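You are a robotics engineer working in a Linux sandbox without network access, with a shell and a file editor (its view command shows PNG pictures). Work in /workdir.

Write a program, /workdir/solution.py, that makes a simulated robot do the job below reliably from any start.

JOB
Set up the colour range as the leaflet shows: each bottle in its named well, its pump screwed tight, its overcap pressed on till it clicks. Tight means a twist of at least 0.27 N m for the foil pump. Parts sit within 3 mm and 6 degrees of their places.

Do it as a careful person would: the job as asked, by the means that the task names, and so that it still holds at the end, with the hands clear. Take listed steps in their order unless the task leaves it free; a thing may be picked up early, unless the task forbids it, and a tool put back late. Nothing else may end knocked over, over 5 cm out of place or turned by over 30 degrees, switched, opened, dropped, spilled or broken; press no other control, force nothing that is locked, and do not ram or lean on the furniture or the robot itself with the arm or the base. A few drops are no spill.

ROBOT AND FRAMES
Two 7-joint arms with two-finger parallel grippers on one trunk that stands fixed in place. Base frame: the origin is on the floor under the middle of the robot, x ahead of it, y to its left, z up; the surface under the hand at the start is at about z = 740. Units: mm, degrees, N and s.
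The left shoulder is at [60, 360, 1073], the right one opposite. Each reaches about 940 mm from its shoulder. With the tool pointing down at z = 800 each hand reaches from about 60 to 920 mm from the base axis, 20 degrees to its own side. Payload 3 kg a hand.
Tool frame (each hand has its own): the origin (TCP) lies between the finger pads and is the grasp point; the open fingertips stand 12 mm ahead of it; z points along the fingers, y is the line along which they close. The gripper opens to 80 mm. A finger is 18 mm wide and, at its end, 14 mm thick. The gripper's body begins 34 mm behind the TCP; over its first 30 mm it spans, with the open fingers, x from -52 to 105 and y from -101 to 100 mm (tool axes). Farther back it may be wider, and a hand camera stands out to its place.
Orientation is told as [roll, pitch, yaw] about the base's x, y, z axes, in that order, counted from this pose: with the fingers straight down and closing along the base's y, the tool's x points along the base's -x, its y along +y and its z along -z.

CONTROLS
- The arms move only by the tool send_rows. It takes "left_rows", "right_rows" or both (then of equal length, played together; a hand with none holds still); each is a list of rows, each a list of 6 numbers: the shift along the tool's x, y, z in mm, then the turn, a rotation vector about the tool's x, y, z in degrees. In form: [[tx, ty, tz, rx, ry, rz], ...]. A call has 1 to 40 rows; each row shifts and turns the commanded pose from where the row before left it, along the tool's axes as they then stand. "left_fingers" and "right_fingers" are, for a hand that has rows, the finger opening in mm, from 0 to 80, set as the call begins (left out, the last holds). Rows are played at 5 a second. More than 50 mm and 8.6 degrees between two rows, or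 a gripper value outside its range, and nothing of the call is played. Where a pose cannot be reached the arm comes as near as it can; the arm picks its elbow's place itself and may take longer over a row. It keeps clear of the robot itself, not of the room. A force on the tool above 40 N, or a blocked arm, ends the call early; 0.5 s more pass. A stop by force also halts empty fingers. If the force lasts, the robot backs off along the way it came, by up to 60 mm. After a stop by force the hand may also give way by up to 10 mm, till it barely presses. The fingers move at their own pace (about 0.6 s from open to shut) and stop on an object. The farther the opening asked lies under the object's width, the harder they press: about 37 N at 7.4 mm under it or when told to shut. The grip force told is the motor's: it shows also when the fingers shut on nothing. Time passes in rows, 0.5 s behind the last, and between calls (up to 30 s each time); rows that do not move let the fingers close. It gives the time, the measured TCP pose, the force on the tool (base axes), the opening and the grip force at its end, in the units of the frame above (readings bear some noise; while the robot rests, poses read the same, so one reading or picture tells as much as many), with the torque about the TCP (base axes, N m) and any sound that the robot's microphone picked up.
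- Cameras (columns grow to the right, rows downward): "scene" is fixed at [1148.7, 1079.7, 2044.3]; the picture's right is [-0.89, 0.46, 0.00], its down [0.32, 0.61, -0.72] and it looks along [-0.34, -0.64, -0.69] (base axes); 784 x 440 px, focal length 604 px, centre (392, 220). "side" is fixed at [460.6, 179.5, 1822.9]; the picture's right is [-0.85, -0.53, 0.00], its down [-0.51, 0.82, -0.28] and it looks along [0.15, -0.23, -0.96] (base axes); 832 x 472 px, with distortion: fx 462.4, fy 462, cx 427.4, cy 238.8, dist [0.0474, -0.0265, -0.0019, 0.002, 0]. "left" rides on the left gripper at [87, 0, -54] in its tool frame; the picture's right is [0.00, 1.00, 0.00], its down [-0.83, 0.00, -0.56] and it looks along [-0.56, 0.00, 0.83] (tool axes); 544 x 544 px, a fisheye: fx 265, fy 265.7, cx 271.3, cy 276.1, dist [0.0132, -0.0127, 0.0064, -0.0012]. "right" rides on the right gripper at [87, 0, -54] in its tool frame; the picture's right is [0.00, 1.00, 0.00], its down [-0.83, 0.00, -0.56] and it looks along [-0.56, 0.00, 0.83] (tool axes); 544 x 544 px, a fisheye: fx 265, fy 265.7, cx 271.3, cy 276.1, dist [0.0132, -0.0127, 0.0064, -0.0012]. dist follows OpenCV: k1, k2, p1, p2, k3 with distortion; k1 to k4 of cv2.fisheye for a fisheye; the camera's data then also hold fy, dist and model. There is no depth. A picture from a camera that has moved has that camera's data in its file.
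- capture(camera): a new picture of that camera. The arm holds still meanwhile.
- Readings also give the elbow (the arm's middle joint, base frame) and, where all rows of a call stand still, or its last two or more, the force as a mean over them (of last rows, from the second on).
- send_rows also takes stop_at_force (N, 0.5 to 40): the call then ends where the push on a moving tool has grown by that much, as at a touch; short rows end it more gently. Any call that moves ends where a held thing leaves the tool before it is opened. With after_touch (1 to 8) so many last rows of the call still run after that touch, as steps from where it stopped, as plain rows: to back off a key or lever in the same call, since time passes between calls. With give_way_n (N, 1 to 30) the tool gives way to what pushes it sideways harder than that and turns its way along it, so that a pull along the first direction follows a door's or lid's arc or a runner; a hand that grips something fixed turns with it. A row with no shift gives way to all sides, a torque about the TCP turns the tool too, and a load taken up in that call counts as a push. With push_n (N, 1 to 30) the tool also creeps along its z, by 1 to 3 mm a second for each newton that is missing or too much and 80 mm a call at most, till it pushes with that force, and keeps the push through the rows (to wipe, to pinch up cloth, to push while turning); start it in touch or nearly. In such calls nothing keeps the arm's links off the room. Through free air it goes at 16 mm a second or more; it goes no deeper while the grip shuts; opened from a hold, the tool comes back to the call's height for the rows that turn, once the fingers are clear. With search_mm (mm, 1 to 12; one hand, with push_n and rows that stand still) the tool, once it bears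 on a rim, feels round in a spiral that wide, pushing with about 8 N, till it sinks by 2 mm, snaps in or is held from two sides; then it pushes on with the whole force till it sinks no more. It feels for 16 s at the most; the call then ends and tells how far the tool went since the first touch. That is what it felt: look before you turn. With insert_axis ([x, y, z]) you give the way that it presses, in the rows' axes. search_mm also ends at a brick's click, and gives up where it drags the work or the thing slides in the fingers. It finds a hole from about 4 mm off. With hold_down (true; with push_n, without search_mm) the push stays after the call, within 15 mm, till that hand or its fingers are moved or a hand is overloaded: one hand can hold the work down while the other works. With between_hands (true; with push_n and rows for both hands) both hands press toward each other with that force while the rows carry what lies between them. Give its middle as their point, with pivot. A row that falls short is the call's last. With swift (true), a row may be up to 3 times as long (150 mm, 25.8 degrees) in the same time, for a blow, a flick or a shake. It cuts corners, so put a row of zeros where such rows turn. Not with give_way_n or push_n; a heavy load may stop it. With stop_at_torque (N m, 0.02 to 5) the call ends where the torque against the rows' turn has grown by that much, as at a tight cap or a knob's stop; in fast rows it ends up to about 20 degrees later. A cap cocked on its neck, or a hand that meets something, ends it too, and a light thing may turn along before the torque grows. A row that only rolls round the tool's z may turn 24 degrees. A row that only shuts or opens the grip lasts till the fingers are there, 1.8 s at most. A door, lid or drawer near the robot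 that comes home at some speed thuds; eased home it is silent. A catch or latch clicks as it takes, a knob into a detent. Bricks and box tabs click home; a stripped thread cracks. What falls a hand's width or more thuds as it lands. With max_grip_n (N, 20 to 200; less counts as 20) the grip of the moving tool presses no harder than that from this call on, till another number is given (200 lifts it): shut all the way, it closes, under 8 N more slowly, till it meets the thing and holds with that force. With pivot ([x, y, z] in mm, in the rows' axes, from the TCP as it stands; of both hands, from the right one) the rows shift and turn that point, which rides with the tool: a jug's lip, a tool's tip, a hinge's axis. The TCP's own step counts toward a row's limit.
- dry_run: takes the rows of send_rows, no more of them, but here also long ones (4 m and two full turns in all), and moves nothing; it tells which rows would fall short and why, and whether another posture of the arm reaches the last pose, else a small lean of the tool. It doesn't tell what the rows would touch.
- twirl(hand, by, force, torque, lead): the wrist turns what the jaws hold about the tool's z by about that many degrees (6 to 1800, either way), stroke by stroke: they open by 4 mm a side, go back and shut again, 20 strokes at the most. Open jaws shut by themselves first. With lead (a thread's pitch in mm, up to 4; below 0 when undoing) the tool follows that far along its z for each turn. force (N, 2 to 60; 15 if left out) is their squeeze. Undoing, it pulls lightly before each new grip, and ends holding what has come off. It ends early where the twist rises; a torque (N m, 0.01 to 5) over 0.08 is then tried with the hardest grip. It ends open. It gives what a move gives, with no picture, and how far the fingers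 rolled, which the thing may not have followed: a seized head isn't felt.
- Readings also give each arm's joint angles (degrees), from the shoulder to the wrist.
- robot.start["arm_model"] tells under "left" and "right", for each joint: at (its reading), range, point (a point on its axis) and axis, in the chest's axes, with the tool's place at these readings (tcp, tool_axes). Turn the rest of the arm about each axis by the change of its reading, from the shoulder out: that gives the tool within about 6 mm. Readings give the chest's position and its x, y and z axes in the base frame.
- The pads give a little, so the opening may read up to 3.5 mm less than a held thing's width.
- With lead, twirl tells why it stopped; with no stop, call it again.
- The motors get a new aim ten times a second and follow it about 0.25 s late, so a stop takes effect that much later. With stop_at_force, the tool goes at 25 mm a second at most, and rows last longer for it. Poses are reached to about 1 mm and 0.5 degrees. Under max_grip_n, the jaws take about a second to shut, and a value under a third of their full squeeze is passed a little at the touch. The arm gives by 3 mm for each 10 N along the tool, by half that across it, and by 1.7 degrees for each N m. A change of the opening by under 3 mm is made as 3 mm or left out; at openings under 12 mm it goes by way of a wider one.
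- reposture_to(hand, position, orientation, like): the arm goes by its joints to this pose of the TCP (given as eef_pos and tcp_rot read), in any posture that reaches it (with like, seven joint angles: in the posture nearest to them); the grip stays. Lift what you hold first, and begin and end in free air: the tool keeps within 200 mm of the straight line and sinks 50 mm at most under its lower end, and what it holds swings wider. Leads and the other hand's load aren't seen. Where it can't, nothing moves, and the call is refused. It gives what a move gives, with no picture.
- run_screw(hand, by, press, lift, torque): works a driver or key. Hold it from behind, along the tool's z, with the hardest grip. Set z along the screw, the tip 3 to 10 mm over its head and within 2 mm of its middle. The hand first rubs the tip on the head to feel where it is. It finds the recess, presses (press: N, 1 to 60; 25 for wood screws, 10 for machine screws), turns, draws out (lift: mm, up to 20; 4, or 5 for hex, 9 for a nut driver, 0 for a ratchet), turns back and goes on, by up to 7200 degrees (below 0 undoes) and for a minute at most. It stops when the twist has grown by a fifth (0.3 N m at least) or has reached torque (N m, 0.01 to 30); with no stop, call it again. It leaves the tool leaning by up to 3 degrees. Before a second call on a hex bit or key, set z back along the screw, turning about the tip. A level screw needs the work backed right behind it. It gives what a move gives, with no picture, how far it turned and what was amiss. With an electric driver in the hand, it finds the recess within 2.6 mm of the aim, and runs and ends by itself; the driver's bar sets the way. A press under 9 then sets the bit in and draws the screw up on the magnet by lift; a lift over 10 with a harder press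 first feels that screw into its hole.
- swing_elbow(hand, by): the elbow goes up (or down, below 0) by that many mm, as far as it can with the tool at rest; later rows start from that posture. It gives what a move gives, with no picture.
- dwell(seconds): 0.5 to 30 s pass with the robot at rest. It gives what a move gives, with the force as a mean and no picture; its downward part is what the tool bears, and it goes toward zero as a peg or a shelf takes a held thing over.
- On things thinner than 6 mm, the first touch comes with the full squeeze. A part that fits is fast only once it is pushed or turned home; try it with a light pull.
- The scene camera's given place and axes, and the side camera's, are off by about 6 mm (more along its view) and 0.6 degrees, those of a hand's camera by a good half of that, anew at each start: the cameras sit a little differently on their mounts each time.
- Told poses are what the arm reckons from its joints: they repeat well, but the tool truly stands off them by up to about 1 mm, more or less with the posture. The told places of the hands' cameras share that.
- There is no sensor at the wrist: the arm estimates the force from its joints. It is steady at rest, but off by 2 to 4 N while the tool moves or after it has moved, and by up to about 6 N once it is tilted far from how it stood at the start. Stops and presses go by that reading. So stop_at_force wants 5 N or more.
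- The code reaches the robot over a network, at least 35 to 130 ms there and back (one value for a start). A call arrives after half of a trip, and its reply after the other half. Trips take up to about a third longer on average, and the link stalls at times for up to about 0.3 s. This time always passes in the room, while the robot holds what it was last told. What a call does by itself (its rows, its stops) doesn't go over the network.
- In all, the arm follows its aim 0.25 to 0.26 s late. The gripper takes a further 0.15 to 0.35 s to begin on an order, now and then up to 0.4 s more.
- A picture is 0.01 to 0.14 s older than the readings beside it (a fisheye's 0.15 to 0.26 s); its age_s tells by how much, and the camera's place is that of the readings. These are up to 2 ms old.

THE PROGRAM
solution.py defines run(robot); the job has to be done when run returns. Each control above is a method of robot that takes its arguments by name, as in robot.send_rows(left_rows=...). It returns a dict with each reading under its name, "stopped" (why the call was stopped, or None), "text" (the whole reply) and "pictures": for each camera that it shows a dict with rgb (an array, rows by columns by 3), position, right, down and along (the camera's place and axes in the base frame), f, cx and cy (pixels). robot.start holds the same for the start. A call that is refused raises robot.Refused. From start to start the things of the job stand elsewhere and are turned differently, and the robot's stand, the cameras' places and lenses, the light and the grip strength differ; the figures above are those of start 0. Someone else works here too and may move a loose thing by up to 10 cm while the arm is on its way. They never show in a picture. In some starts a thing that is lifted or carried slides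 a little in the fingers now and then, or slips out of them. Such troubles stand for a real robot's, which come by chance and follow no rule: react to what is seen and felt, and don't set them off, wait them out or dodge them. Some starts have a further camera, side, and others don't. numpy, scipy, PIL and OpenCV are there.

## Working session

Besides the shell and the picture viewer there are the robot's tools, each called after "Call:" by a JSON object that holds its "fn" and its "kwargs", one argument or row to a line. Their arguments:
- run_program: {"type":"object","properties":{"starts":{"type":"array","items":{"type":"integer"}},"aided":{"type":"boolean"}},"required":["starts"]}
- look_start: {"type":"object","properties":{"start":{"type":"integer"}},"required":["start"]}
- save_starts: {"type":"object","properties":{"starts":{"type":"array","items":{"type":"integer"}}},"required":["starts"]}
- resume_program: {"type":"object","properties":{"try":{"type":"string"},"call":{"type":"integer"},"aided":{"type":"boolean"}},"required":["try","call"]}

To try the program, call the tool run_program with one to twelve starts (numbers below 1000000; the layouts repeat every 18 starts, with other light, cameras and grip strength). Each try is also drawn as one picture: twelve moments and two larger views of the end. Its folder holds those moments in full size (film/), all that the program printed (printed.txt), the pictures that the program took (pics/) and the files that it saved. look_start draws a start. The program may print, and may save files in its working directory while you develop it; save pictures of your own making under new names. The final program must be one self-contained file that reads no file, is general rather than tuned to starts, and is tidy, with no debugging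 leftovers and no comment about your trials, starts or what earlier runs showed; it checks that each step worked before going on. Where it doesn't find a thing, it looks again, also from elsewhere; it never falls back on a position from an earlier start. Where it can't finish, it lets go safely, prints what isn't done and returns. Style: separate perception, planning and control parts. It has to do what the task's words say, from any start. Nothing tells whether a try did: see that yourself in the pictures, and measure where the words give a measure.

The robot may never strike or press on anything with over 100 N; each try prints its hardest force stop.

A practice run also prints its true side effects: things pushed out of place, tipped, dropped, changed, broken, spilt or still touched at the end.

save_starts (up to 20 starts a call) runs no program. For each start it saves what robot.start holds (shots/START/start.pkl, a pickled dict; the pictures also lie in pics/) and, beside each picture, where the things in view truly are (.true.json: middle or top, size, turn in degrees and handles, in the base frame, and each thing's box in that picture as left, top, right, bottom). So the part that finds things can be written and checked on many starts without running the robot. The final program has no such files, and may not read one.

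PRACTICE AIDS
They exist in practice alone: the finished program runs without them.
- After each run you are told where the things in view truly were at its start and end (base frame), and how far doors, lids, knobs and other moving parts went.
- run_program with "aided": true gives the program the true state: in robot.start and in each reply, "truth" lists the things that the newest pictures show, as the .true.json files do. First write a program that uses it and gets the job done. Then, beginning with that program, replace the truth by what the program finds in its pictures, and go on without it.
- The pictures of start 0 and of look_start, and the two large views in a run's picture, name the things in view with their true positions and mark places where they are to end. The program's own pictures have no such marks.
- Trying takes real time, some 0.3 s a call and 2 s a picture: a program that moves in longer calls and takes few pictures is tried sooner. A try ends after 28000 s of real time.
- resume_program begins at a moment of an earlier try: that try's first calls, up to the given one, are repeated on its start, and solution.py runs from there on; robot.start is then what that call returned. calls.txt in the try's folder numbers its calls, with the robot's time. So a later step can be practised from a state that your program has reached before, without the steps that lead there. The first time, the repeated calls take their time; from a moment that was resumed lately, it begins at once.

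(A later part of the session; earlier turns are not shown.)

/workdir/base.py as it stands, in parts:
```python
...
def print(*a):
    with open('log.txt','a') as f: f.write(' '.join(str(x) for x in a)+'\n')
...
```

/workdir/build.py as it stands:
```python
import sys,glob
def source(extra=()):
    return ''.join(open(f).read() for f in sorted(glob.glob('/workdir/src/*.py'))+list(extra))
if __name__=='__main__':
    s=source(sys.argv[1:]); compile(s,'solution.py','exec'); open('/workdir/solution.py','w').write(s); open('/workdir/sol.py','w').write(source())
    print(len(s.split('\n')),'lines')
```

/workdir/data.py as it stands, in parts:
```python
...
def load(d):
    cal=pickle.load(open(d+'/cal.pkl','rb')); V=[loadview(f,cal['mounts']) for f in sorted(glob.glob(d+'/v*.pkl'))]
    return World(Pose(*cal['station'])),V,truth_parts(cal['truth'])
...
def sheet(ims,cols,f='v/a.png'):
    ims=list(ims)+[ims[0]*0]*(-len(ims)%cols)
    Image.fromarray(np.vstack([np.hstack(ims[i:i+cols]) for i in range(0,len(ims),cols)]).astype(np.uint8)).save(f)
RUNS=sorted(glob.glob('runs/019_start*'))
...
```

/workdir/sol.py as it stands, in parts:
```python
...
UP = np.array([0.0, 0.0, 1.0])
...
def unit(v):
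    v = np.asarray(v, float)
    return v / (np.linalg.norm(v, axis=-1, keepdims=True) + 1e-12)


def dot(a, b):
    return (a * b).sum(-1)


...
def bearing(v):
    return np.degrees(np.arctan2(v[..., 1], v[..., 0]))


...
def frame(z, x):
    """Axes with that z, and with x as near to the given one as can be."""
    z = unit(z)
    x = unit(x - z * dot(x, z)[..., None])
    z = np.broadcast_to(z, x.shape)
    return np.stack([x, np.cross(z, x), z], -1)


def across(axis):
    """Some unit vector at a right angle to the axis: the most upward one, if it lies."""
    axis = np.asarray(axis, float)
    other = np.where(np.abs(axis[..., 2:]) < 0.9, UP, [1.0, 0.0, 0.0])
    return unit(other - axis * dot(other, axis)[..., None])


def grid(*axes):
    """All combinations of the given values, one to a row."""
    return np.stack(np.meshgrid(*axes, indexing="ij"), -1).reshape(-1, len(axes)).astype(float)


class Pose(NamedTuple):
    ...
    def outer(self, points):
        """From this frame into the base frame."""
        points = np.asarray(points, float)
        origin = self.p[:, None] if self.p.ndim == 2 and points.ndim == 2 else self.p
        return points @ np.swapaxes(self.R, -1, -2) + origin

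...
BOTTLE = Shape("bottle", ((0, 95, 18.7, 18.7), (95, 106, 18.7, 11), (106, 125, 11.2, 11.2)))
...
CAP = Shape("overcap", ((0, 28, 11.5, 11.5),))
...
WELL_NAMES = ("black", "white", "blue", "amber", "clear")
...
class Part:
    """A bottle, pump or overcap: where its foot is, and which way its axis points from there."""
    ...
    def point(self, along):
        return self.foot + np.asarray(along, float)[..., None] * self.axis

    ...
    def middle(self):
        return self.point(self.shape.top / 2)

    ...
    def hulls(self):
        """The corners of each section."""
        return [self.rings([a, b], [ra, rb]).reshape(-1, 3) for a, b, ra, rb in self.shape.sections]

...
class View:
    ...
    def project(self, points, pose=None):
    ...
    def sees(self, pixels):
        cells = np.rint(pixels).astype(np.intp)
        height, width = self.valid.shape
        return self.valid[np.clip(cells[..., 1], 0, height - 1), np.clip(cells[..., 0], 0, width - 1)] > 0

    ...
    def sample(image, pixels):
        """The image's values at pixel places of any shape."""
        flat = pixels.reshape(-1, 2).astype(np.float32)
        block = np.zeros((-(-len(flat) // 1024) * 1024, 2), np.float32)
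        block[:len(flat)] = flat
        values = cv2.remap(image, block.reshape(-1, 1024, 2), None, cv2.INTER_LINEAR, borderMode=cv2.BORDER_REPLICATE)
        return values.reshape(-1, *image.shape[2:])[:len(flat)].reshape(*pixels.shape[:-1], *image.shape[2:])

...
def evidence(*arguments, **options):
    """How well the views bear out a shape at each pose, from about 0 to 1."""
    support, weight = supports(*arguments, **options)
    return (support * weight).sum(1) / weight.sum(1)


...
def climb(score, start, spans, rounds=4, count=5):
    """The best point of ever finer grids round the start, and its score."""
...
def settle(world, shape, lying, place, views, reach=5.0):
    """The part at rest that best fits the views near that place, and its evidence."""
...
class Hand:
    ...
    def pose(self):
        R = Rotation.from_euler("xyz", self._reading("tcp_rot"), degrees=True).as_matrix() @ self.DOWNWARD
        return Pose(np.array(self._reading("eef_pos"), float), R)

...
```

```bash
cd /workdir && cat > src/b4_looks.py <<'E'


# Each bottle's look against the plinth's white: how milky it is, and how much redder than blue.
TINTS = {"black": (0.07, 0.05), "white": (0.68, 0.0), "blue": (0.26, -0.7), "amber": (0.06, 0.5), "clear": (0.36, 0.0)}


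def white_point(world, views):
    spots = world.station.outer(grid([27], np.linspace(-155, 155, 15), [0]))
    pixels = [view.project(spots) for view in views]
    return np.median(np.vstack([view.sample(view.rgb, at)[view.sees(at)] for view, at in zip(views, pixels)]), 0)


def tint_misfit(bottle, views, white):
    """How unlike each colour of the range the bottle looks."""
    colours = []
    for view in views:
        sideways = unit(np.cross(bottle.axis, bottle.middle - view.pose.p))
        pixels = view.project(bottle.point(np.linspace(10, 80, 8))[:, None] + np.outer([-9, -4, 4, 9], sideways))
        if np.linalg.norm(bottle.middle - view.pose.p) < 470:
            colours.append(view.sample(view.rgb, pixels)[view.sees(pixels)] / white)
    red, _, blue = np.vstack(colours).T
    milky = np.quantile(np.minimum(red, blue) - 1.5 * np.maximum(red - blue, 0), 0.35)
    redness = math.log(np.median(red) / np.median(blue))
    return np.array([(3 * (max(milky, 0.05) - m)) ** 2 + (2 * (redness - r)) ** 2 for m, r in map(TINTS.get, WELL_NAMES)]), milky, redness
E
python build.py; cat > t10.py <<'E'
from data import *
for d in RUNS:
    W,V,T=load(d); S=[v for v in V if v.tag=='survey']; white=white_point(W,S); o=[]
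    for p in T[:5]:
        if p.lying: p,_=settle(W,BOTTLE,True,[*p.middle[:2],bearing(p.axis)],S)
        m,a,b=tint_misfit(p,S,white); o.append(f'{m.argmin()} {a:.2f} {b:.2f}')
    print(d[-2:],' | '.join(o))
E
python t10.py; cat > t11.py <<'E'
from data import *
def lens(cap,v):
    """mean colours of: lens at the foot, lens at the top, middle, outside ; area of a lens in px"""
    F=frame(cap.axis,across(cap.axis)); g=grid(np.linspace(-8.5,8.5,13),np.linspace(-8.5,8.5,13),[0]); g=g[np.linalg.norm(g,axis=1)<=8.6]@F.T
    out=[]
    for s in (0,28,14):
        px=v.project(cap.point(s)+g)
        if not v.sees(px).all(): return None
        out.append(np.median(v.sample(v.rgb.astype(np.float32),px),0))
    px=v.project(cap.point(14)+(grid([-16,16],[0])[:,:1]*unit(np.cross(cap.axis,cap.middle-v.pose.p)))[:,None]+np.linspace(-12,12,7)[:,None]*cap.axis)
    out.append(np.median(v.sample(v.rgb.astype(np.float32),px).reshape(-1,3),0))
    r=cap.middle-v.pose.p; D=np.linalg.norm(r); c=dot(unit(r),cap.axis)
    return np.array(out),c,D
rows=[]
for d in RUNS:
    W,V,T=load(d)
    for i,t in enumerate(T):
        if t.shape is not CAP or (d[-2:]=='19' and i==12): continue
        VV=[v for v in V if v.tag=='survey' or v.tag[1]==i]
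        cap,q=settle(W,CAP,True,[*t.middle[:2],bearing(t.axis)],VV)
        o=[]
        for v in VV:
            r=lens(cap,v)
            if r is None or abs(r[1])<0.3 or r[2]>400: continue
            m=r[0].mean(1); rows.append((d[-2:],i,r[1],r[2],*m)); o.append(f"{'*' if v.tag!='survey' else ''}{r[1]:+.1f}:{m[1]-m[0]:.0f}/{m[2]-m[3]:.0f}")
        print(d[-2:],i,' '.join(o))
E
python t11.py
```

```text
1107 lines
18 0 0.05 0.06 | 1 0.61 -0.04 | 2 0.22 -0.75 | 3 -0.00 0.50 | 4 0.34 -0.09
19 0 0.05 0.07 | 1 0.67 -0.01 | 2 0.22 -0.75 | 3 -0.04 0.58 | 4 0.39 0.19
20 0 0.05 -0.01 | 1 0.64 -0.05 | 2 0.28 -0.57 | 3 0.04 0.35 | 4 0.47 -0.02
21 0 0.06 0.08 | 1 0.69 -0.02 | 2 0.30 -0.49 | 3 -0.00 0.48 | 4 0.41 0.17
22 0 0.07 -0.01 | 1 0.96 -0.06 | 2 0.21 -0.79 | 3 0.01 0.42 | 4 0.44 -0.08
23 0 0.07 -0.05 | 1 0.57 -0.01 | 2 0.24 -0.75 | 3 -0.08 0.60 | 4 0.34 -0.09
24 0 0.02 0.20 | 4 0.44 0.04 | 2 0.17 -0.83 | 3 -0.00 0.47 | 4 0.31 0.12
25 0 0.07 0.09 | 1 0.55 0.03 | 2 0.25 -0.69 | 3 0.05 0.36 | 4 0.34 0.19
26 0 0.06 0.04 | 4 0.51 -0.03 | 2 0.19 -0.69 | 3 -0.08 0.63 | 4 0.38 -0.07
18 6 -0.3:-37/26 -0.4:-19/36 *-0.5:-15/36 *+0.7:15/57
18 8 +0.7:4/33 +0.4:6/45 +0.3:4/38 +0.4:6/40 -0.4:39/54 -0.4:7/48 *-0.5:4/46 *+0.5:9/36
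18 10 +0.6:20/53 -0.5:-2/29 -0.4:4/33 +0.6:22/20 +0.7:5/40 *-0.6:-5/34
18 12 -0.4:-1/59 +0.6:8/85 -0.6:-8/34 -0.3:-9/26 *-0.7:-14/28 *+0.7:10/71
18 14 +0.6:12/27 +0.5:3/61 +0.6:13/38 +0.7:11/22 +0.7:9/42 +0.4:7/58 +0.6:12/62 +0.5:9/39 *-0.5:-10/26 *+0.6:13/52
19 6 +0.4:8/20 +0.5:7/19 +0.4:7/31 +0.6:5/17 +0.5:7/33 -0.7:-9/29 *-0.6:-9/33 *+0.3:6/20
19 8 +0.5:11/31 +0.6:8/22 +0.5:9/28 *+0.7:16/37
19 10 +0.8:21/37 +0.4:6/23 -0.4:1/22 -0.6:-6/2 +0.6:7/20 *-0.6:-12/30
19 14 +0.6:10/31 +0.6:13/51 +0.5:12/63 +0.5:15/59 +0.7:11/15 +0.5:34/54 +0.6:9/36 *+0.6:15/58
20 6 +0.4:9/23 +0.5:9/23 +0.4:8/25 +0.6:6/33 -0.7:-6/36 *-0.7:-3/37
20 8 -0.7:-12/44 -0.4:-3/42 -0.3:7/47 +0.3:-16/9 +0.7:10/37 +0.6:10/35 -0.4:0/31 -0.5:-4/49 *-0.6:-8/52 *+0.7:14/39
20 10 +0.4:26/64 +0.5:22/-41 +0.5:23/36 +0.6:-25/-13 *+0.5:19/41
20 12 -0.4:23/41 *-0.7:-1/55 *+0.5:7/28
20 14 -0.3:-32/45 *-0.6:-4/81 *+0.7:19/53
21 6 +0.4:12/31 +0.4:11/37 +0.4:17/-10 +0.7:9/46 +0.6:11/52 +0.4:13/47 +0.4:11/31 *-0.6:-14/30 *+0.4:12/40
21 8 +0.4:8/33 -0.3:12/46 +0.5:2/49 +0.4:15/40 -0.5:-4/26 -0.5:-7/24 *-0.6:-11/35 *+0.5:8/40
21 10 -0.4:10/76 -0.4:0/53 +0.4:12/44 +0.5:10/34 *+0.7:11/27
21 12 -0.3:-8/18 -0.3:-8/16 -0.5:-13/20 +0.5:9/32 +0.4:11/28 -0.4:-13/24 *-0.6:-20/33 *+0.5:10/31
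21 14 +0.5:16/31 -0.3:24/37 +0.4:9/27 +0.3:14/29 -0.5:-1/24 +0.3:12/21 -0.3:11/25 -0.3:9/26 *-0.7:-8/34 *+0.3:10/20
22 6 -0.5:-15/23 -0.3:-22/36 *-0.7:-18/28
22 8 -0.5:4/35 -0.4:12/34 +0.6:8/29 +0.7:9/52 *-0.6:5/37 *+0.5:10/33
22 10 -0.7:-25/35 -0.4:-8/29 -0.5:-10/-0 -0.4:10/-12 +0.3:11/39 -0.5:-11/53 +0.3:7/40
22 12 +0.5:14/42 +0.4:14/40 +0.6:9/40 +0.3:2/35 *-0.7:-17/31 *+0.5:13/40
22 14 -0.5:9/35 -0.4:22/54 -0.4:8/32 +0.3:13/36 *-0.7:-1/48 *+0.7:11/31
23 6 +0.7:8/51 -0.5:-16/23 -0.4:-10/23 +0.6:9/17 *-0.7:-23/27 *+0.7:13/66
23 8 *-0.7:-1/68 *+0.7:-14/19
23 10 -0.7:-11/32 -0.7:-18/46 -0.5:6/62 -0.4:5/39 -0.4:8/61 +0.3:11/26 +0.7:8/24 +0.6:10/32 +0.4:11/25 -0.5:1/34 *-0.4:10/61 *+0.7:11/31
23 12 -0.5:-25/25 -0.6:-25/26 -0.5:-27/25 -0.4:-24/24 -0.7:-27/28 +0.6:8/24 -0.3:-15/24 *-0.6:-42/18 *+0.7:13/28
23 14 +0.5:14/49 +0.5:21/22 *-0.7:-17/29 *+0.5:19/13
24 6 +0.7:39/61 +0.5:14/53 +0.3:16/64 -0.3:-4/35 +0.4:21/46 *-0.6:-11/30
24 8 +0.5:3/27 +0.5:7/25 +0.3:7/21 -0.4:-8/20 *-0.4:-13/21 *+0.6:15/70
24 10 -0.4:-21/25 +0.3:17/59 +0.6:8/32 +0.4:8/13 +0.4:8/20 *-0.6:-22/26 *+0.5:10/31
24 12 -0.6:5/30 -0.3:16/19 +0.3:3/15 -0.4:12/24 +0.4:4/21 *-0.6:-1/31 *+0.6:7/17
24 14 +0.6:13/69 +0.4:14/59 +0.4:-3/31 -0.4:-12/27 *-0.6:-24/23 *+0.6:5/34
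25 6 +0.3:84/-10 +0.5:119/66 *-0.7:-1/52
25 8 +0.4:12/20 +0.4:10/24 +0.5:19/52 +0.4:12/24 +0.6:19/47 +0.5:15/34 +0.3:12/29 +0.6:24/27 *+0.7:23/60
25 10 +0.6:9/30 +0.5:9/26 +0.6:9/33 -0.5:-6/35 *-0.7:-10/36 *+0.4:16/57
25 12 +0.7:9/27 +0.3:7/26 +0.4:6/23 -0.5:-2/30 -0.5:-2/31 *+0.7:10/27
25 14 +0.4:11/48 +0.4:9/53 -0.4:14/35 +0.5:2/42 +0.5:12/27 *+0.7:12/29
26 6 *-0.7:-21/20 *+0.7:12/61
26 8 +0.5:16/66 -0.6:-13/28 -0.5:-11/36 +0.5:8/31 +0.6:12/61 *-0.7:-8/29
26 10 +0.6:8/20 -0.3:4/27 -0.6:-15/17 -0.4:-6/27 -0.4:-2/23 -0.6:-14/33 -0.5:-2/22 -0.5:-4/20 *-0.4:9/61 *+0.6:11/22
26 12 +0.5:6/25 +0.7:12/55 +0.3:24/76 +0.5:9/29 +0.6:12/51 +0.5:6/44 +0.6:11/44 +0.5:8/30 *+0.6:13/60
26 14 +0.6:14/66 +0.5:20/53 +0.3:13/41 +0.5:17/56 +0.7:12/68 +0.6:8/39 +0.3:12/27 +0.4:10/28 +0.4:9/27 +0.4:10/27 *+0.7:15/61
```

```bash
cd /workdir && cat > t11.py <<'E'
from data import *
rows=[];ims={0:[],1:[]}
for d in RUNS:
    W,V,T=load(d)
    for i,t in enumerate(T):
        if t.shape is not CAP or (d[-2:]=='19' and i==12): continue
        VV=[v for v in V if v.tag=='survey' or v.tag[1]==i]
        cap,q=settle(W,CAP,True,[*t.middle[:2],bearing(t.axis)],VV)
        for v in VV:
            r=cap.middle-v.pose.p; D=np.linalg.norm(r); c=dot(unit(r),cap.axis)
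            if D>400 or not v.sees(v.project(cap.hulls()[0])).all(): continue
            x,_=climb(lambda x:evidence(CAP,cap.foot+x[:,:1]*cap.axis+x[:,1:]*np.cross(UP,cap.axis),cap.axis,[v],3.),[0,0],[1,1],2)
            cp=Part(CAP,cap.foot+x[0]*cap.axis+x[1]*np.cross(UP,cap.axis),cap.axis)
            rows.append(dict(d=d[-2:],i=i,c=c,D=D,cap=(cp.foot,cp.axis),v=V.index(v),near=v.tag!='survey'))
            # canonical patch: far end up
            a=cp.axis*np.sign(c); z=unit(r); side=unit(np.cross(z,a)); up=np.cross(side,z); g=np.linspace(-22,22,89)
            X,Y=np.meshgrid(g,-g); im=v.sample(v.rgb.astype(np.float32),v.project(cp.middle+X[...,None]*side+Y[...,None]*up)).mean(2)
            bg=np.median(im[30:60,[*range(8,16),*range(73,81)]]); fg=np.median(im[38:50,26:62]); rows[-1]['im']=(im-bg)/max(fg-bg,10)
pickle.dump(rows,open('caprows.pkl','wb'))
o=[]
for sg in(-1,1):
    for lo,hi in((0,.15),(.15,.35),(.35,.5),(.5,.62),(.62,.8)):
        A=[r['im'] for r in rows if lo<r['c']*sg<=hi and r['D']<300]; print(sg,lo,len(A)); o.append(np.median(A,0))
o+=[(o[k+5]-o[k])*1.5+.5 for k in range(5)]
sheet([cv2.resize(np.clip(m*150+50,0,255),None,fx=3.4,fy=3.4,interpolation=cv2.INTER_CUBIC).clip(0,255) for m in o],5)
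E
python t11.py
```

```text
-1 0 19
-1 0.15 34
-1 0.35 20
-1 0.5 4
-1 0.62 25
1 0 26
1 0.15 49
1 0.35 19
1 0.5 6
1 0.62 22
```

View /workdir/v/a.png

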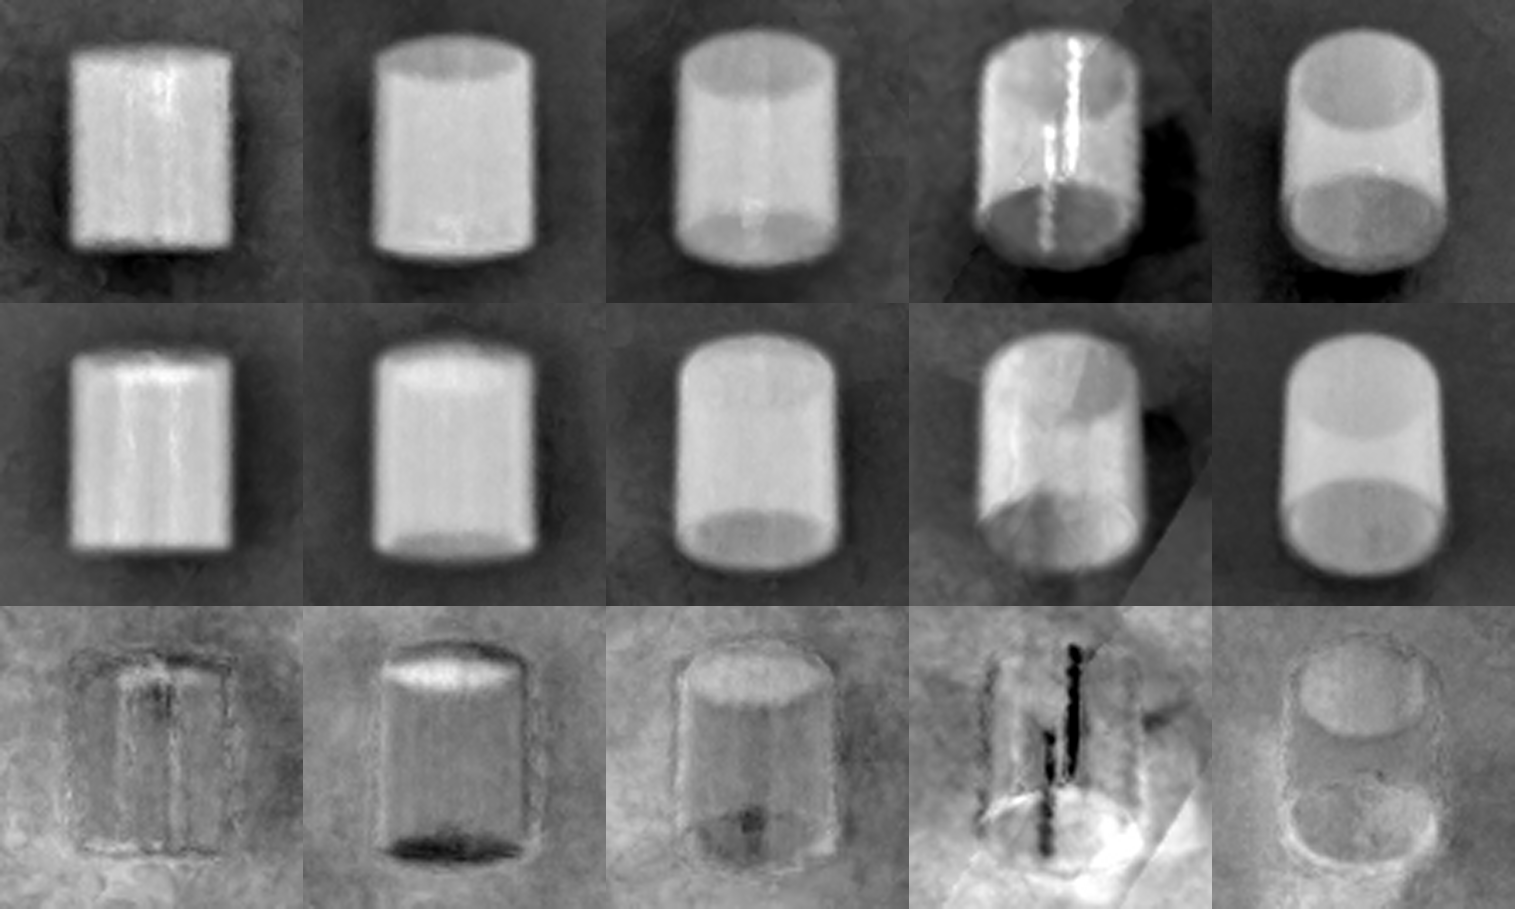

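```bash
cd /workdir && cat > t12.py <<'E'
from data import *
rows=pickle.load(open('caprows.pkl','rb')); cache={}
def stat(cap,v):
    F=frame(cap.axis,across(cap.axis)); g=grid(np.linspace(-5,5,7),np.linspace(-8,8,13),[0]); g=g[np.linalg.norm(g,axis=1)<=8.6]@F.T
    im=v.rgb.astype(np.float32)
    f=lambda P:v.sample(im,v.project(P))
    ends=[f(cap.point(s)+g) for s in (0.3,27.2)]; ins=[f(cap.point(s)+g) for s in (11,17)]
    side=unit(np.cross(cap.axis,cap.middle-v.pose.p))
    out=f(cap.point(np.linspace(2,26,7))[:,None]+np.outer([-15,15],side)).reshape(-1,3)
    return [np.median(e,0) for e in ends],np.median(np.vstack(ins),0),np.median(out,0)
R={}
for r in rows:
    d='runs/019_start'+r['d']
    if d not in cache: cache={d:load(d)}
    v=cache[d][1][r['v']]; (a,b),m,o=stat(Part(CAP,*r['cap']),v)
    r['x']=(b-a).mean()/max((m-o).mean(),15); r['k']=(m-o).mean(); R.setdefault((r['d'],r['i']),[]).append(r)
for sg in(-1,1):
    for lo,hi in((0,.08),(.08,.15),(.15,.22),(.22,.3),(.3,.38),(.38,.5),(.5,.8)):
        x=np.array([r['x'] for r in rows if lo<r['c']*sg<=hi]); print(sg,lo,len(x),np.round(np.quantile(x,[.05,.25,.5,.75,.95]),2).tolist(),round((x<0).mean(),2))
for k,L in R.items(): print(k,' '.join(f"{r['x']:.1f}" for r in L if .12<abs(r['c'])<.36))
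E
python t12.py
```

```text
-1 0 30 [-0.81, -0.25, -0.15, 0.08, 1.0] 0.67
-1 0.08 18 [-0.88, -0.3, 0.06, 0.29, 0.75] 0.44
-1 0.15 25 [-4.06, -0.15, 0.11, 0.64, 1.37] 0.44
-1 0.22 33 [-0.53, -0.22, 0.12, 0.51, 1.07] 0.42
-1 0.3 24 [-0.87, -0.54, -0.19, 0.26, 0.63] 0.58
-1 0.38 35 [-0.86, -0.29, -0.03, 0.15, 0.42] 0.54
-1 0.5 53 [-1.0, -0.54, -0.3, -0.07, 0.13] 0.91
1 0 29 [-0.35, 0.12, 0.22, 0.41, 0.67] 0.1
1 0.08 33 [-0.76, 0.21, 0.46, 0.65, 1.23] 0.12
1 0.15 29 [0.14, 0.36, 0.48, 0.64, 0.77] 0.03
1 0.22 28 [0.24, 0.3, 0.38, 0.55, 0.69] 0.0
1 0.3 32 [0.1, 0.26, 0.35, 0.42, 0.6] 0.03
1 0.38 53 [0.15, 0.25, 0.33, 0.44, 0.95] 0.0
1 0.5 90 [0.13, 0.22, 0.29, 0.36, 0.6] 0.02
('18', 6) -3.8 -2.4 -4.1 -1.5 0.2
('18', 8) 0.0 0.2 -0.0 -0.1 0.4 0.1
('18', 10) 0.3
('18', 12) 6.4 0.4 -0.0 -0.3
('18', 14) 0.4 0.1 0.6
('19', 6) 0.3 0.2 0.3
('19', 8) -0.0 0.0
('19', 10) 0.3
('19', 14) 0.0
('20', 6) 0.3 0.3
('20', 8) 0.1 -2.5 0.6
('20', 10) 0.5 0.6 0.6 0.7
('20', 12) 0.5 1.2 0.6
('20', 14) -0.9
('21', 6) 1.1 0.5 0.4 1.0 0.5 -0.0
('21', 8) 0.5 0.2 0.4 0.6 0.3 0.2
('21', 10) 0.5 1.0 0.4 0.3 0.6 0.6 0.8 0.4 0.4 0.5 0.6
('21', 12) -0.5 -0.5 -0.4
('21', 14) 0.6 0.4 0.7 0.7 0.4 0.3 0.5
('22', 6) 0.5 -0.3 -0.2 -0.5 0.5
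('22', 8) 
('22', 10) -0.1 -0.2 -0.0 0.3 -0.2 0.9 0.3 0.3 0.1 -0.1 0.3
('22', 12) -0.3 -0.4 -0.3 0.2 -0.4
('22', 14) 0.4 0.7
('23', 6) 0.7 -0.4 -0.2 0.4
('23', 8) 1.4
('23', 10) 0.4 0.3
('23', 12) -0.3 -0.8
('23', 14) 0.1
('24', 6) 0.3 0.2 0.1 -0.1 0.5 0.7
('24', 8) 0.4 0.4
('24', 10) -0.3 0.3 0.3 -0.5
('24', 12) 1.2 0.7 0.3 0.7 1.3 0.2 1.8 0.4
('24', 14) 0.4 -0.2 0.1 0.8 -0.5 0.9 0.5
('25', 6) 5.9 0.8 1.4 0.6 0.4 0.6 0.4
('25', 8) 0.4 0.2
('25', 10) 0.4 0.3 0.4 0.3
('25', 12) 0.3 0.2 -0.7 -6.1 0.6 0.4
('25', 14) 0.5 0.7 1.0
('26', 6) -4.7 -1.7 0.8 0.8
('26', 8) -0.0 0.0 0.5
('26', 10) 0.2 0.1 0.2 0.3 -0.1
('26', 12) 0.4 -0.2 0.4 -0.1
('26', 14) 0.4 0.4 0.5 0.5 -0.1
```

```bash
cd /workdir && cat > t12.py <<'E'
from data import *
rows=pickle.load(open('caprows.pkl','rb')); cache={}
def stat(cap,v):
    r=cap.middle-v.pose.p; c=dot(unit(r),cap.axis); a=cap.axis*np.sign(c); far=cap.middle+a*13.5
    side=unit(np.cross(a,r)); low=unit(np.cross(a,side)); low*=np.sign(dot(low,r))
    im=v.rgb.astype(np.float32); f=lambda P:v.sample(im,v.project(P))
    w=np.linspace(-7.5,7.5,11); h=np.sqrt(10.3**2-w*w)
    lens=f(far+w[:,None,None]*side+(h[:,None]*np.linspace(-.3,.55,4))[...,None]*low)
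    wall=f(far+w[:,None,None]*side+h[:,None,None]*low-np.linspace(2.5,6,4)[:,None]*a)
    out=f(cap.point(np.linspace(2,26,7))[:,None]+np.outer([-15,15],side)).reshape(-1,3)
    return np.median((wall-lens).mean(1),0),np.median(wall,(0,1))-np.median(out,0), np.median(out,0)
R={}
for r in rows:
    d='runs/019_start'+r['d']
    if d not in cache: cache={d:load(d)}
    v=cache[d][1][r['v']]; st,k,o=stat(Part(CAP,*r['cap']),v)
    r['x']=st.mean()/max(k.mean(),15); r['k']=k.mean(); R.setdefault((r['d'],r['i']),[]).append(r)
for sg in(-1,1):
    for lo,hi in((.08,.15),(.15,.22),(.22,.3),(.3,.38),(.38,.5),(.5,.62),(.62,.8)):
        x=np.array([r['x'] for r in rows if lo<r['c']*sg<=hi and r['D']<330]); print(sg,lo,len(x),np.round(np.quantile(x,[.05,.15,.25,.5,.75,.85,.95]),2).tolist())
for k,L in R.items(): print(k,' '.join(f"{r['x']:.2f}{'*' if r['near'] else ''}" for r in L if .15<-r['c']),'|',' '.join(f"{r['x']:.2f}{'*' if r['near'] else ''}" for r in L if .15<r['c']))
E
python t12.py
```

```text
-1 0.08 13 [0.13, 0.17, 0.19, 0.21, 0.29, 0.36, 0.39]
-1 0.15 17 [0.08, 0.16, 0.18, 0.33, 0.41, 0.55, 0.65]
-1 0.22 26 [0.2, 0.21, 0.23, 0.3, 0.4, 0.45, 0.51]
-1 0.3 17 [0.1, 0.14, 0.19, 0.26, 0.33, 0.36, 0.53]
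-1 0.38 22 [0.19, 0.24, 0.25, 0.28, 0.33, 0.33, 0.4]
-1 0.5 11 [-0.0, 0.16, 0.18, 0.25, 0.29, 0.31, 0.35]
-1 0.62 25 [0.17, 0.2, 0.21, 0.22, 0.24, 0.31, 0.35]
1 0.08 22 [-0.44, -0.26, -0.18, 0.06, 0.26, 0.33, 0.47]
1 0.15 23 [-0.36, -0.24, -0.18, -0.05, 0.13, 0.2, 0.25]
1 0.22 22 [-0.29, -0.23, -0.19, -0.12, -0.02, 0.06, 0.11]
1 0.3 21 [-0.26, -0.14, -0.12, -0.04, 0.04, 0.15, 0.15]
1 0.38 30 [-0.13, -0.07, -0.04, 0.06, 0.13, 0.16, 0.27]
1 0.5 18 [-0.03, -0.01, 0.02, 0.05, 0.1, 0.15, 0.25]
1 0.62 23 [0.04, 0.06, 0.07, 0.1, 0.17, 0.23, 0.31]
('18', 6) -1.85 -1.81 0.14 0.60 0.33* | 0.08*
('18', 8) 0.17 0.39 0.20 0.19* | 0.26 0.15 0.28 0.17 0.14 0.13 0.05*
('18', 10) 0.18 0.33 0.30* | 0.13 0.02 0.18 -0.15*
('18', 12) 0.27 0.27 0.19 0.21* | 0.28 -0.17 0.11*
('18', 14) 0.31 0.40* | 0.01 0.07 -0.01 0.02 0.00 0.02 0.09 0.06 -0.05 0.03 0.05*
('19', 6) 0.21 0.22* | 0.14 0.26 0.17 0.23 0.20 0.25 0.15*
('19', 8) 0.23 0.28 | 0.08 0.12 0.10 0.11*
('19', 10) 0.33 0.15 0.22* | -0.03 0.16 0.14 -0.06*
('19', 14) 0.27* | 0.04 0.07 -0.00 0.04 -0.34 0.05 0.12 0.06*
('20', 6) 0.29 0.21* | 0.17 0.19 0.20 0.21 0.19 0.12*
('20', 8) 0.23 0.24 0.28 0.32 0.25 0.27* | -0.11 0.15 0.10 -0.27 0.07*
('20', 10)  | -0.23 -0.15 -0.44 -0.32 -0.11 1.44 -0.29 -0.35 -0.08*
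('20', 12) 0.26 0.29 0.31 0.22* | 0.17*
('20', 14) 0.13 0.22* | 0.10*
('21', 6) 0.15 0.19* | -0.12 -0.23 -0.09 -0.05 -0.30 0.07 -0.20 0.06 -0.04 0.02 -0.02*
('21', 8) 0.32 0.30 0.15 0.23 0.20* | -0.16 -0.07 0.20 -0.01 -0.16 -0.19 0.15*
('21', 10) 0.33 0.32 0.34 0.15 0.34 0.30 0.35 0.41* | -0.05 -0.03 0.10 -0.10 0.10 0.15 0.01 0.10*
('21', 12) 0.14 0.21 0.11 0.19 0.21 0.24* | 0.04 -0.18 -0.02*
('21', 14) 0.36 0.25 0.33 0.34 0.33 0.25* | 0.30 0.18 -0.03 -0.07 -0.26*
('22', 6) 0.26 0.47 0.16* | -0.17 -0.25*
('22', 8) 0.32 0.33 0.21* | 0.12 0.12 0.04*
('22', 10) 0.15 0.04 0.13 -0.21 0.01 0.18 0.26 0.15 0.20* | -0.09 -0.08 -0.11 -0.13 0.07 -0.14*
('22', 12) 0.20 0.18 0.23 0.21* | -0.07 -0.14 0.06 -0.20 -0.05*
('22', 14) 0.15 0.27 0.27 0.11 0.21* | 0.15 0.14*
('23', 6) 0.25 0.28 0.21 0.21* | 0.13 -0.16 -0.10 -0.05 0.09*
('23', 8) 0.74 0.21* | 0.97*
('23', 10) 0.13 0.10 0.26 0.35 0.27 0.42 0.38 0.25* | 0.11 0.20 0.24 0.06 0.28*
('23', 12) 0.15 0.13 0.18 0.15 0.04 0.17 0.21 -0.16* | 0.24 0.23*
('23', 14) 0.35* | -0.02 0.09 -0.11*
('24', 6) 0.46 0.45 0.33 0.37* | 0.06 0.04 0.03 0.06 -0.22*
('24', 8) 0.28 0.23* | 0.11 0.07 -0.04 0.06 0.08*
('24', 10) 0.22 0.22 0.22 0.18* | -0.07 -0.10 0.11 -0.35 -0.15 0.02*
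('24', 12) 0.63 0.28 0.51 0.58 0.50 0.47 0.42 0.35* | 0.27 0.22 0.38 0.30 0.31*
('24', 14) 0.30 0.27 0.11 0.26 0.20* | -0.07 0.07 0.03 -0.36 -0.77 -0.14 -0.17 0.19*
('25', 6) 0.28 0.46 0.45 0.33* | -5.91 0.07 0.19 0.20 0.03*
('25', 8) 0.33* | -0.25 -0.12 -0.06 -0.17 -0.09 -0.06 -0.12 -0.21 -0.02*
('25', 10) 0.24 0.23* | 0.21 0.16 0.15 0.03 0.05 0.07 0.09*
('25', 12) 0.75 0.28 0.26 0.11 0.20 0.31* | 0.21 0.29 0.29 0.31 0.15*
('25', 14) 0.31 0.48 0.52* | 0.12 0.12 0.29 0.23 0.23*
('26', 6) 0.13* | -0.36 -0.20 0.08*
('26', 8) 0.31 0.27 0.25 0.10 0.23* | 0.06 0.07 0.08 -0.17*
('26', 10) 0.25 -0.15 0.24 0.19 0.24 0.21 0.30 0.29* | 0.25 0.07 0.19 0.16*
('26', 12) -0.15 0.35* | 0.04 0.07 0.04 -0.01 -0.02 0.06 0.10 -0.02 0.10 0.04*
('26', 14) 0.22* | 0.03 -0.05 -0.08 -0.01 0.07 0.07 -0.08 -0.12 0.02 -0.00 -0.03 0.06*
```

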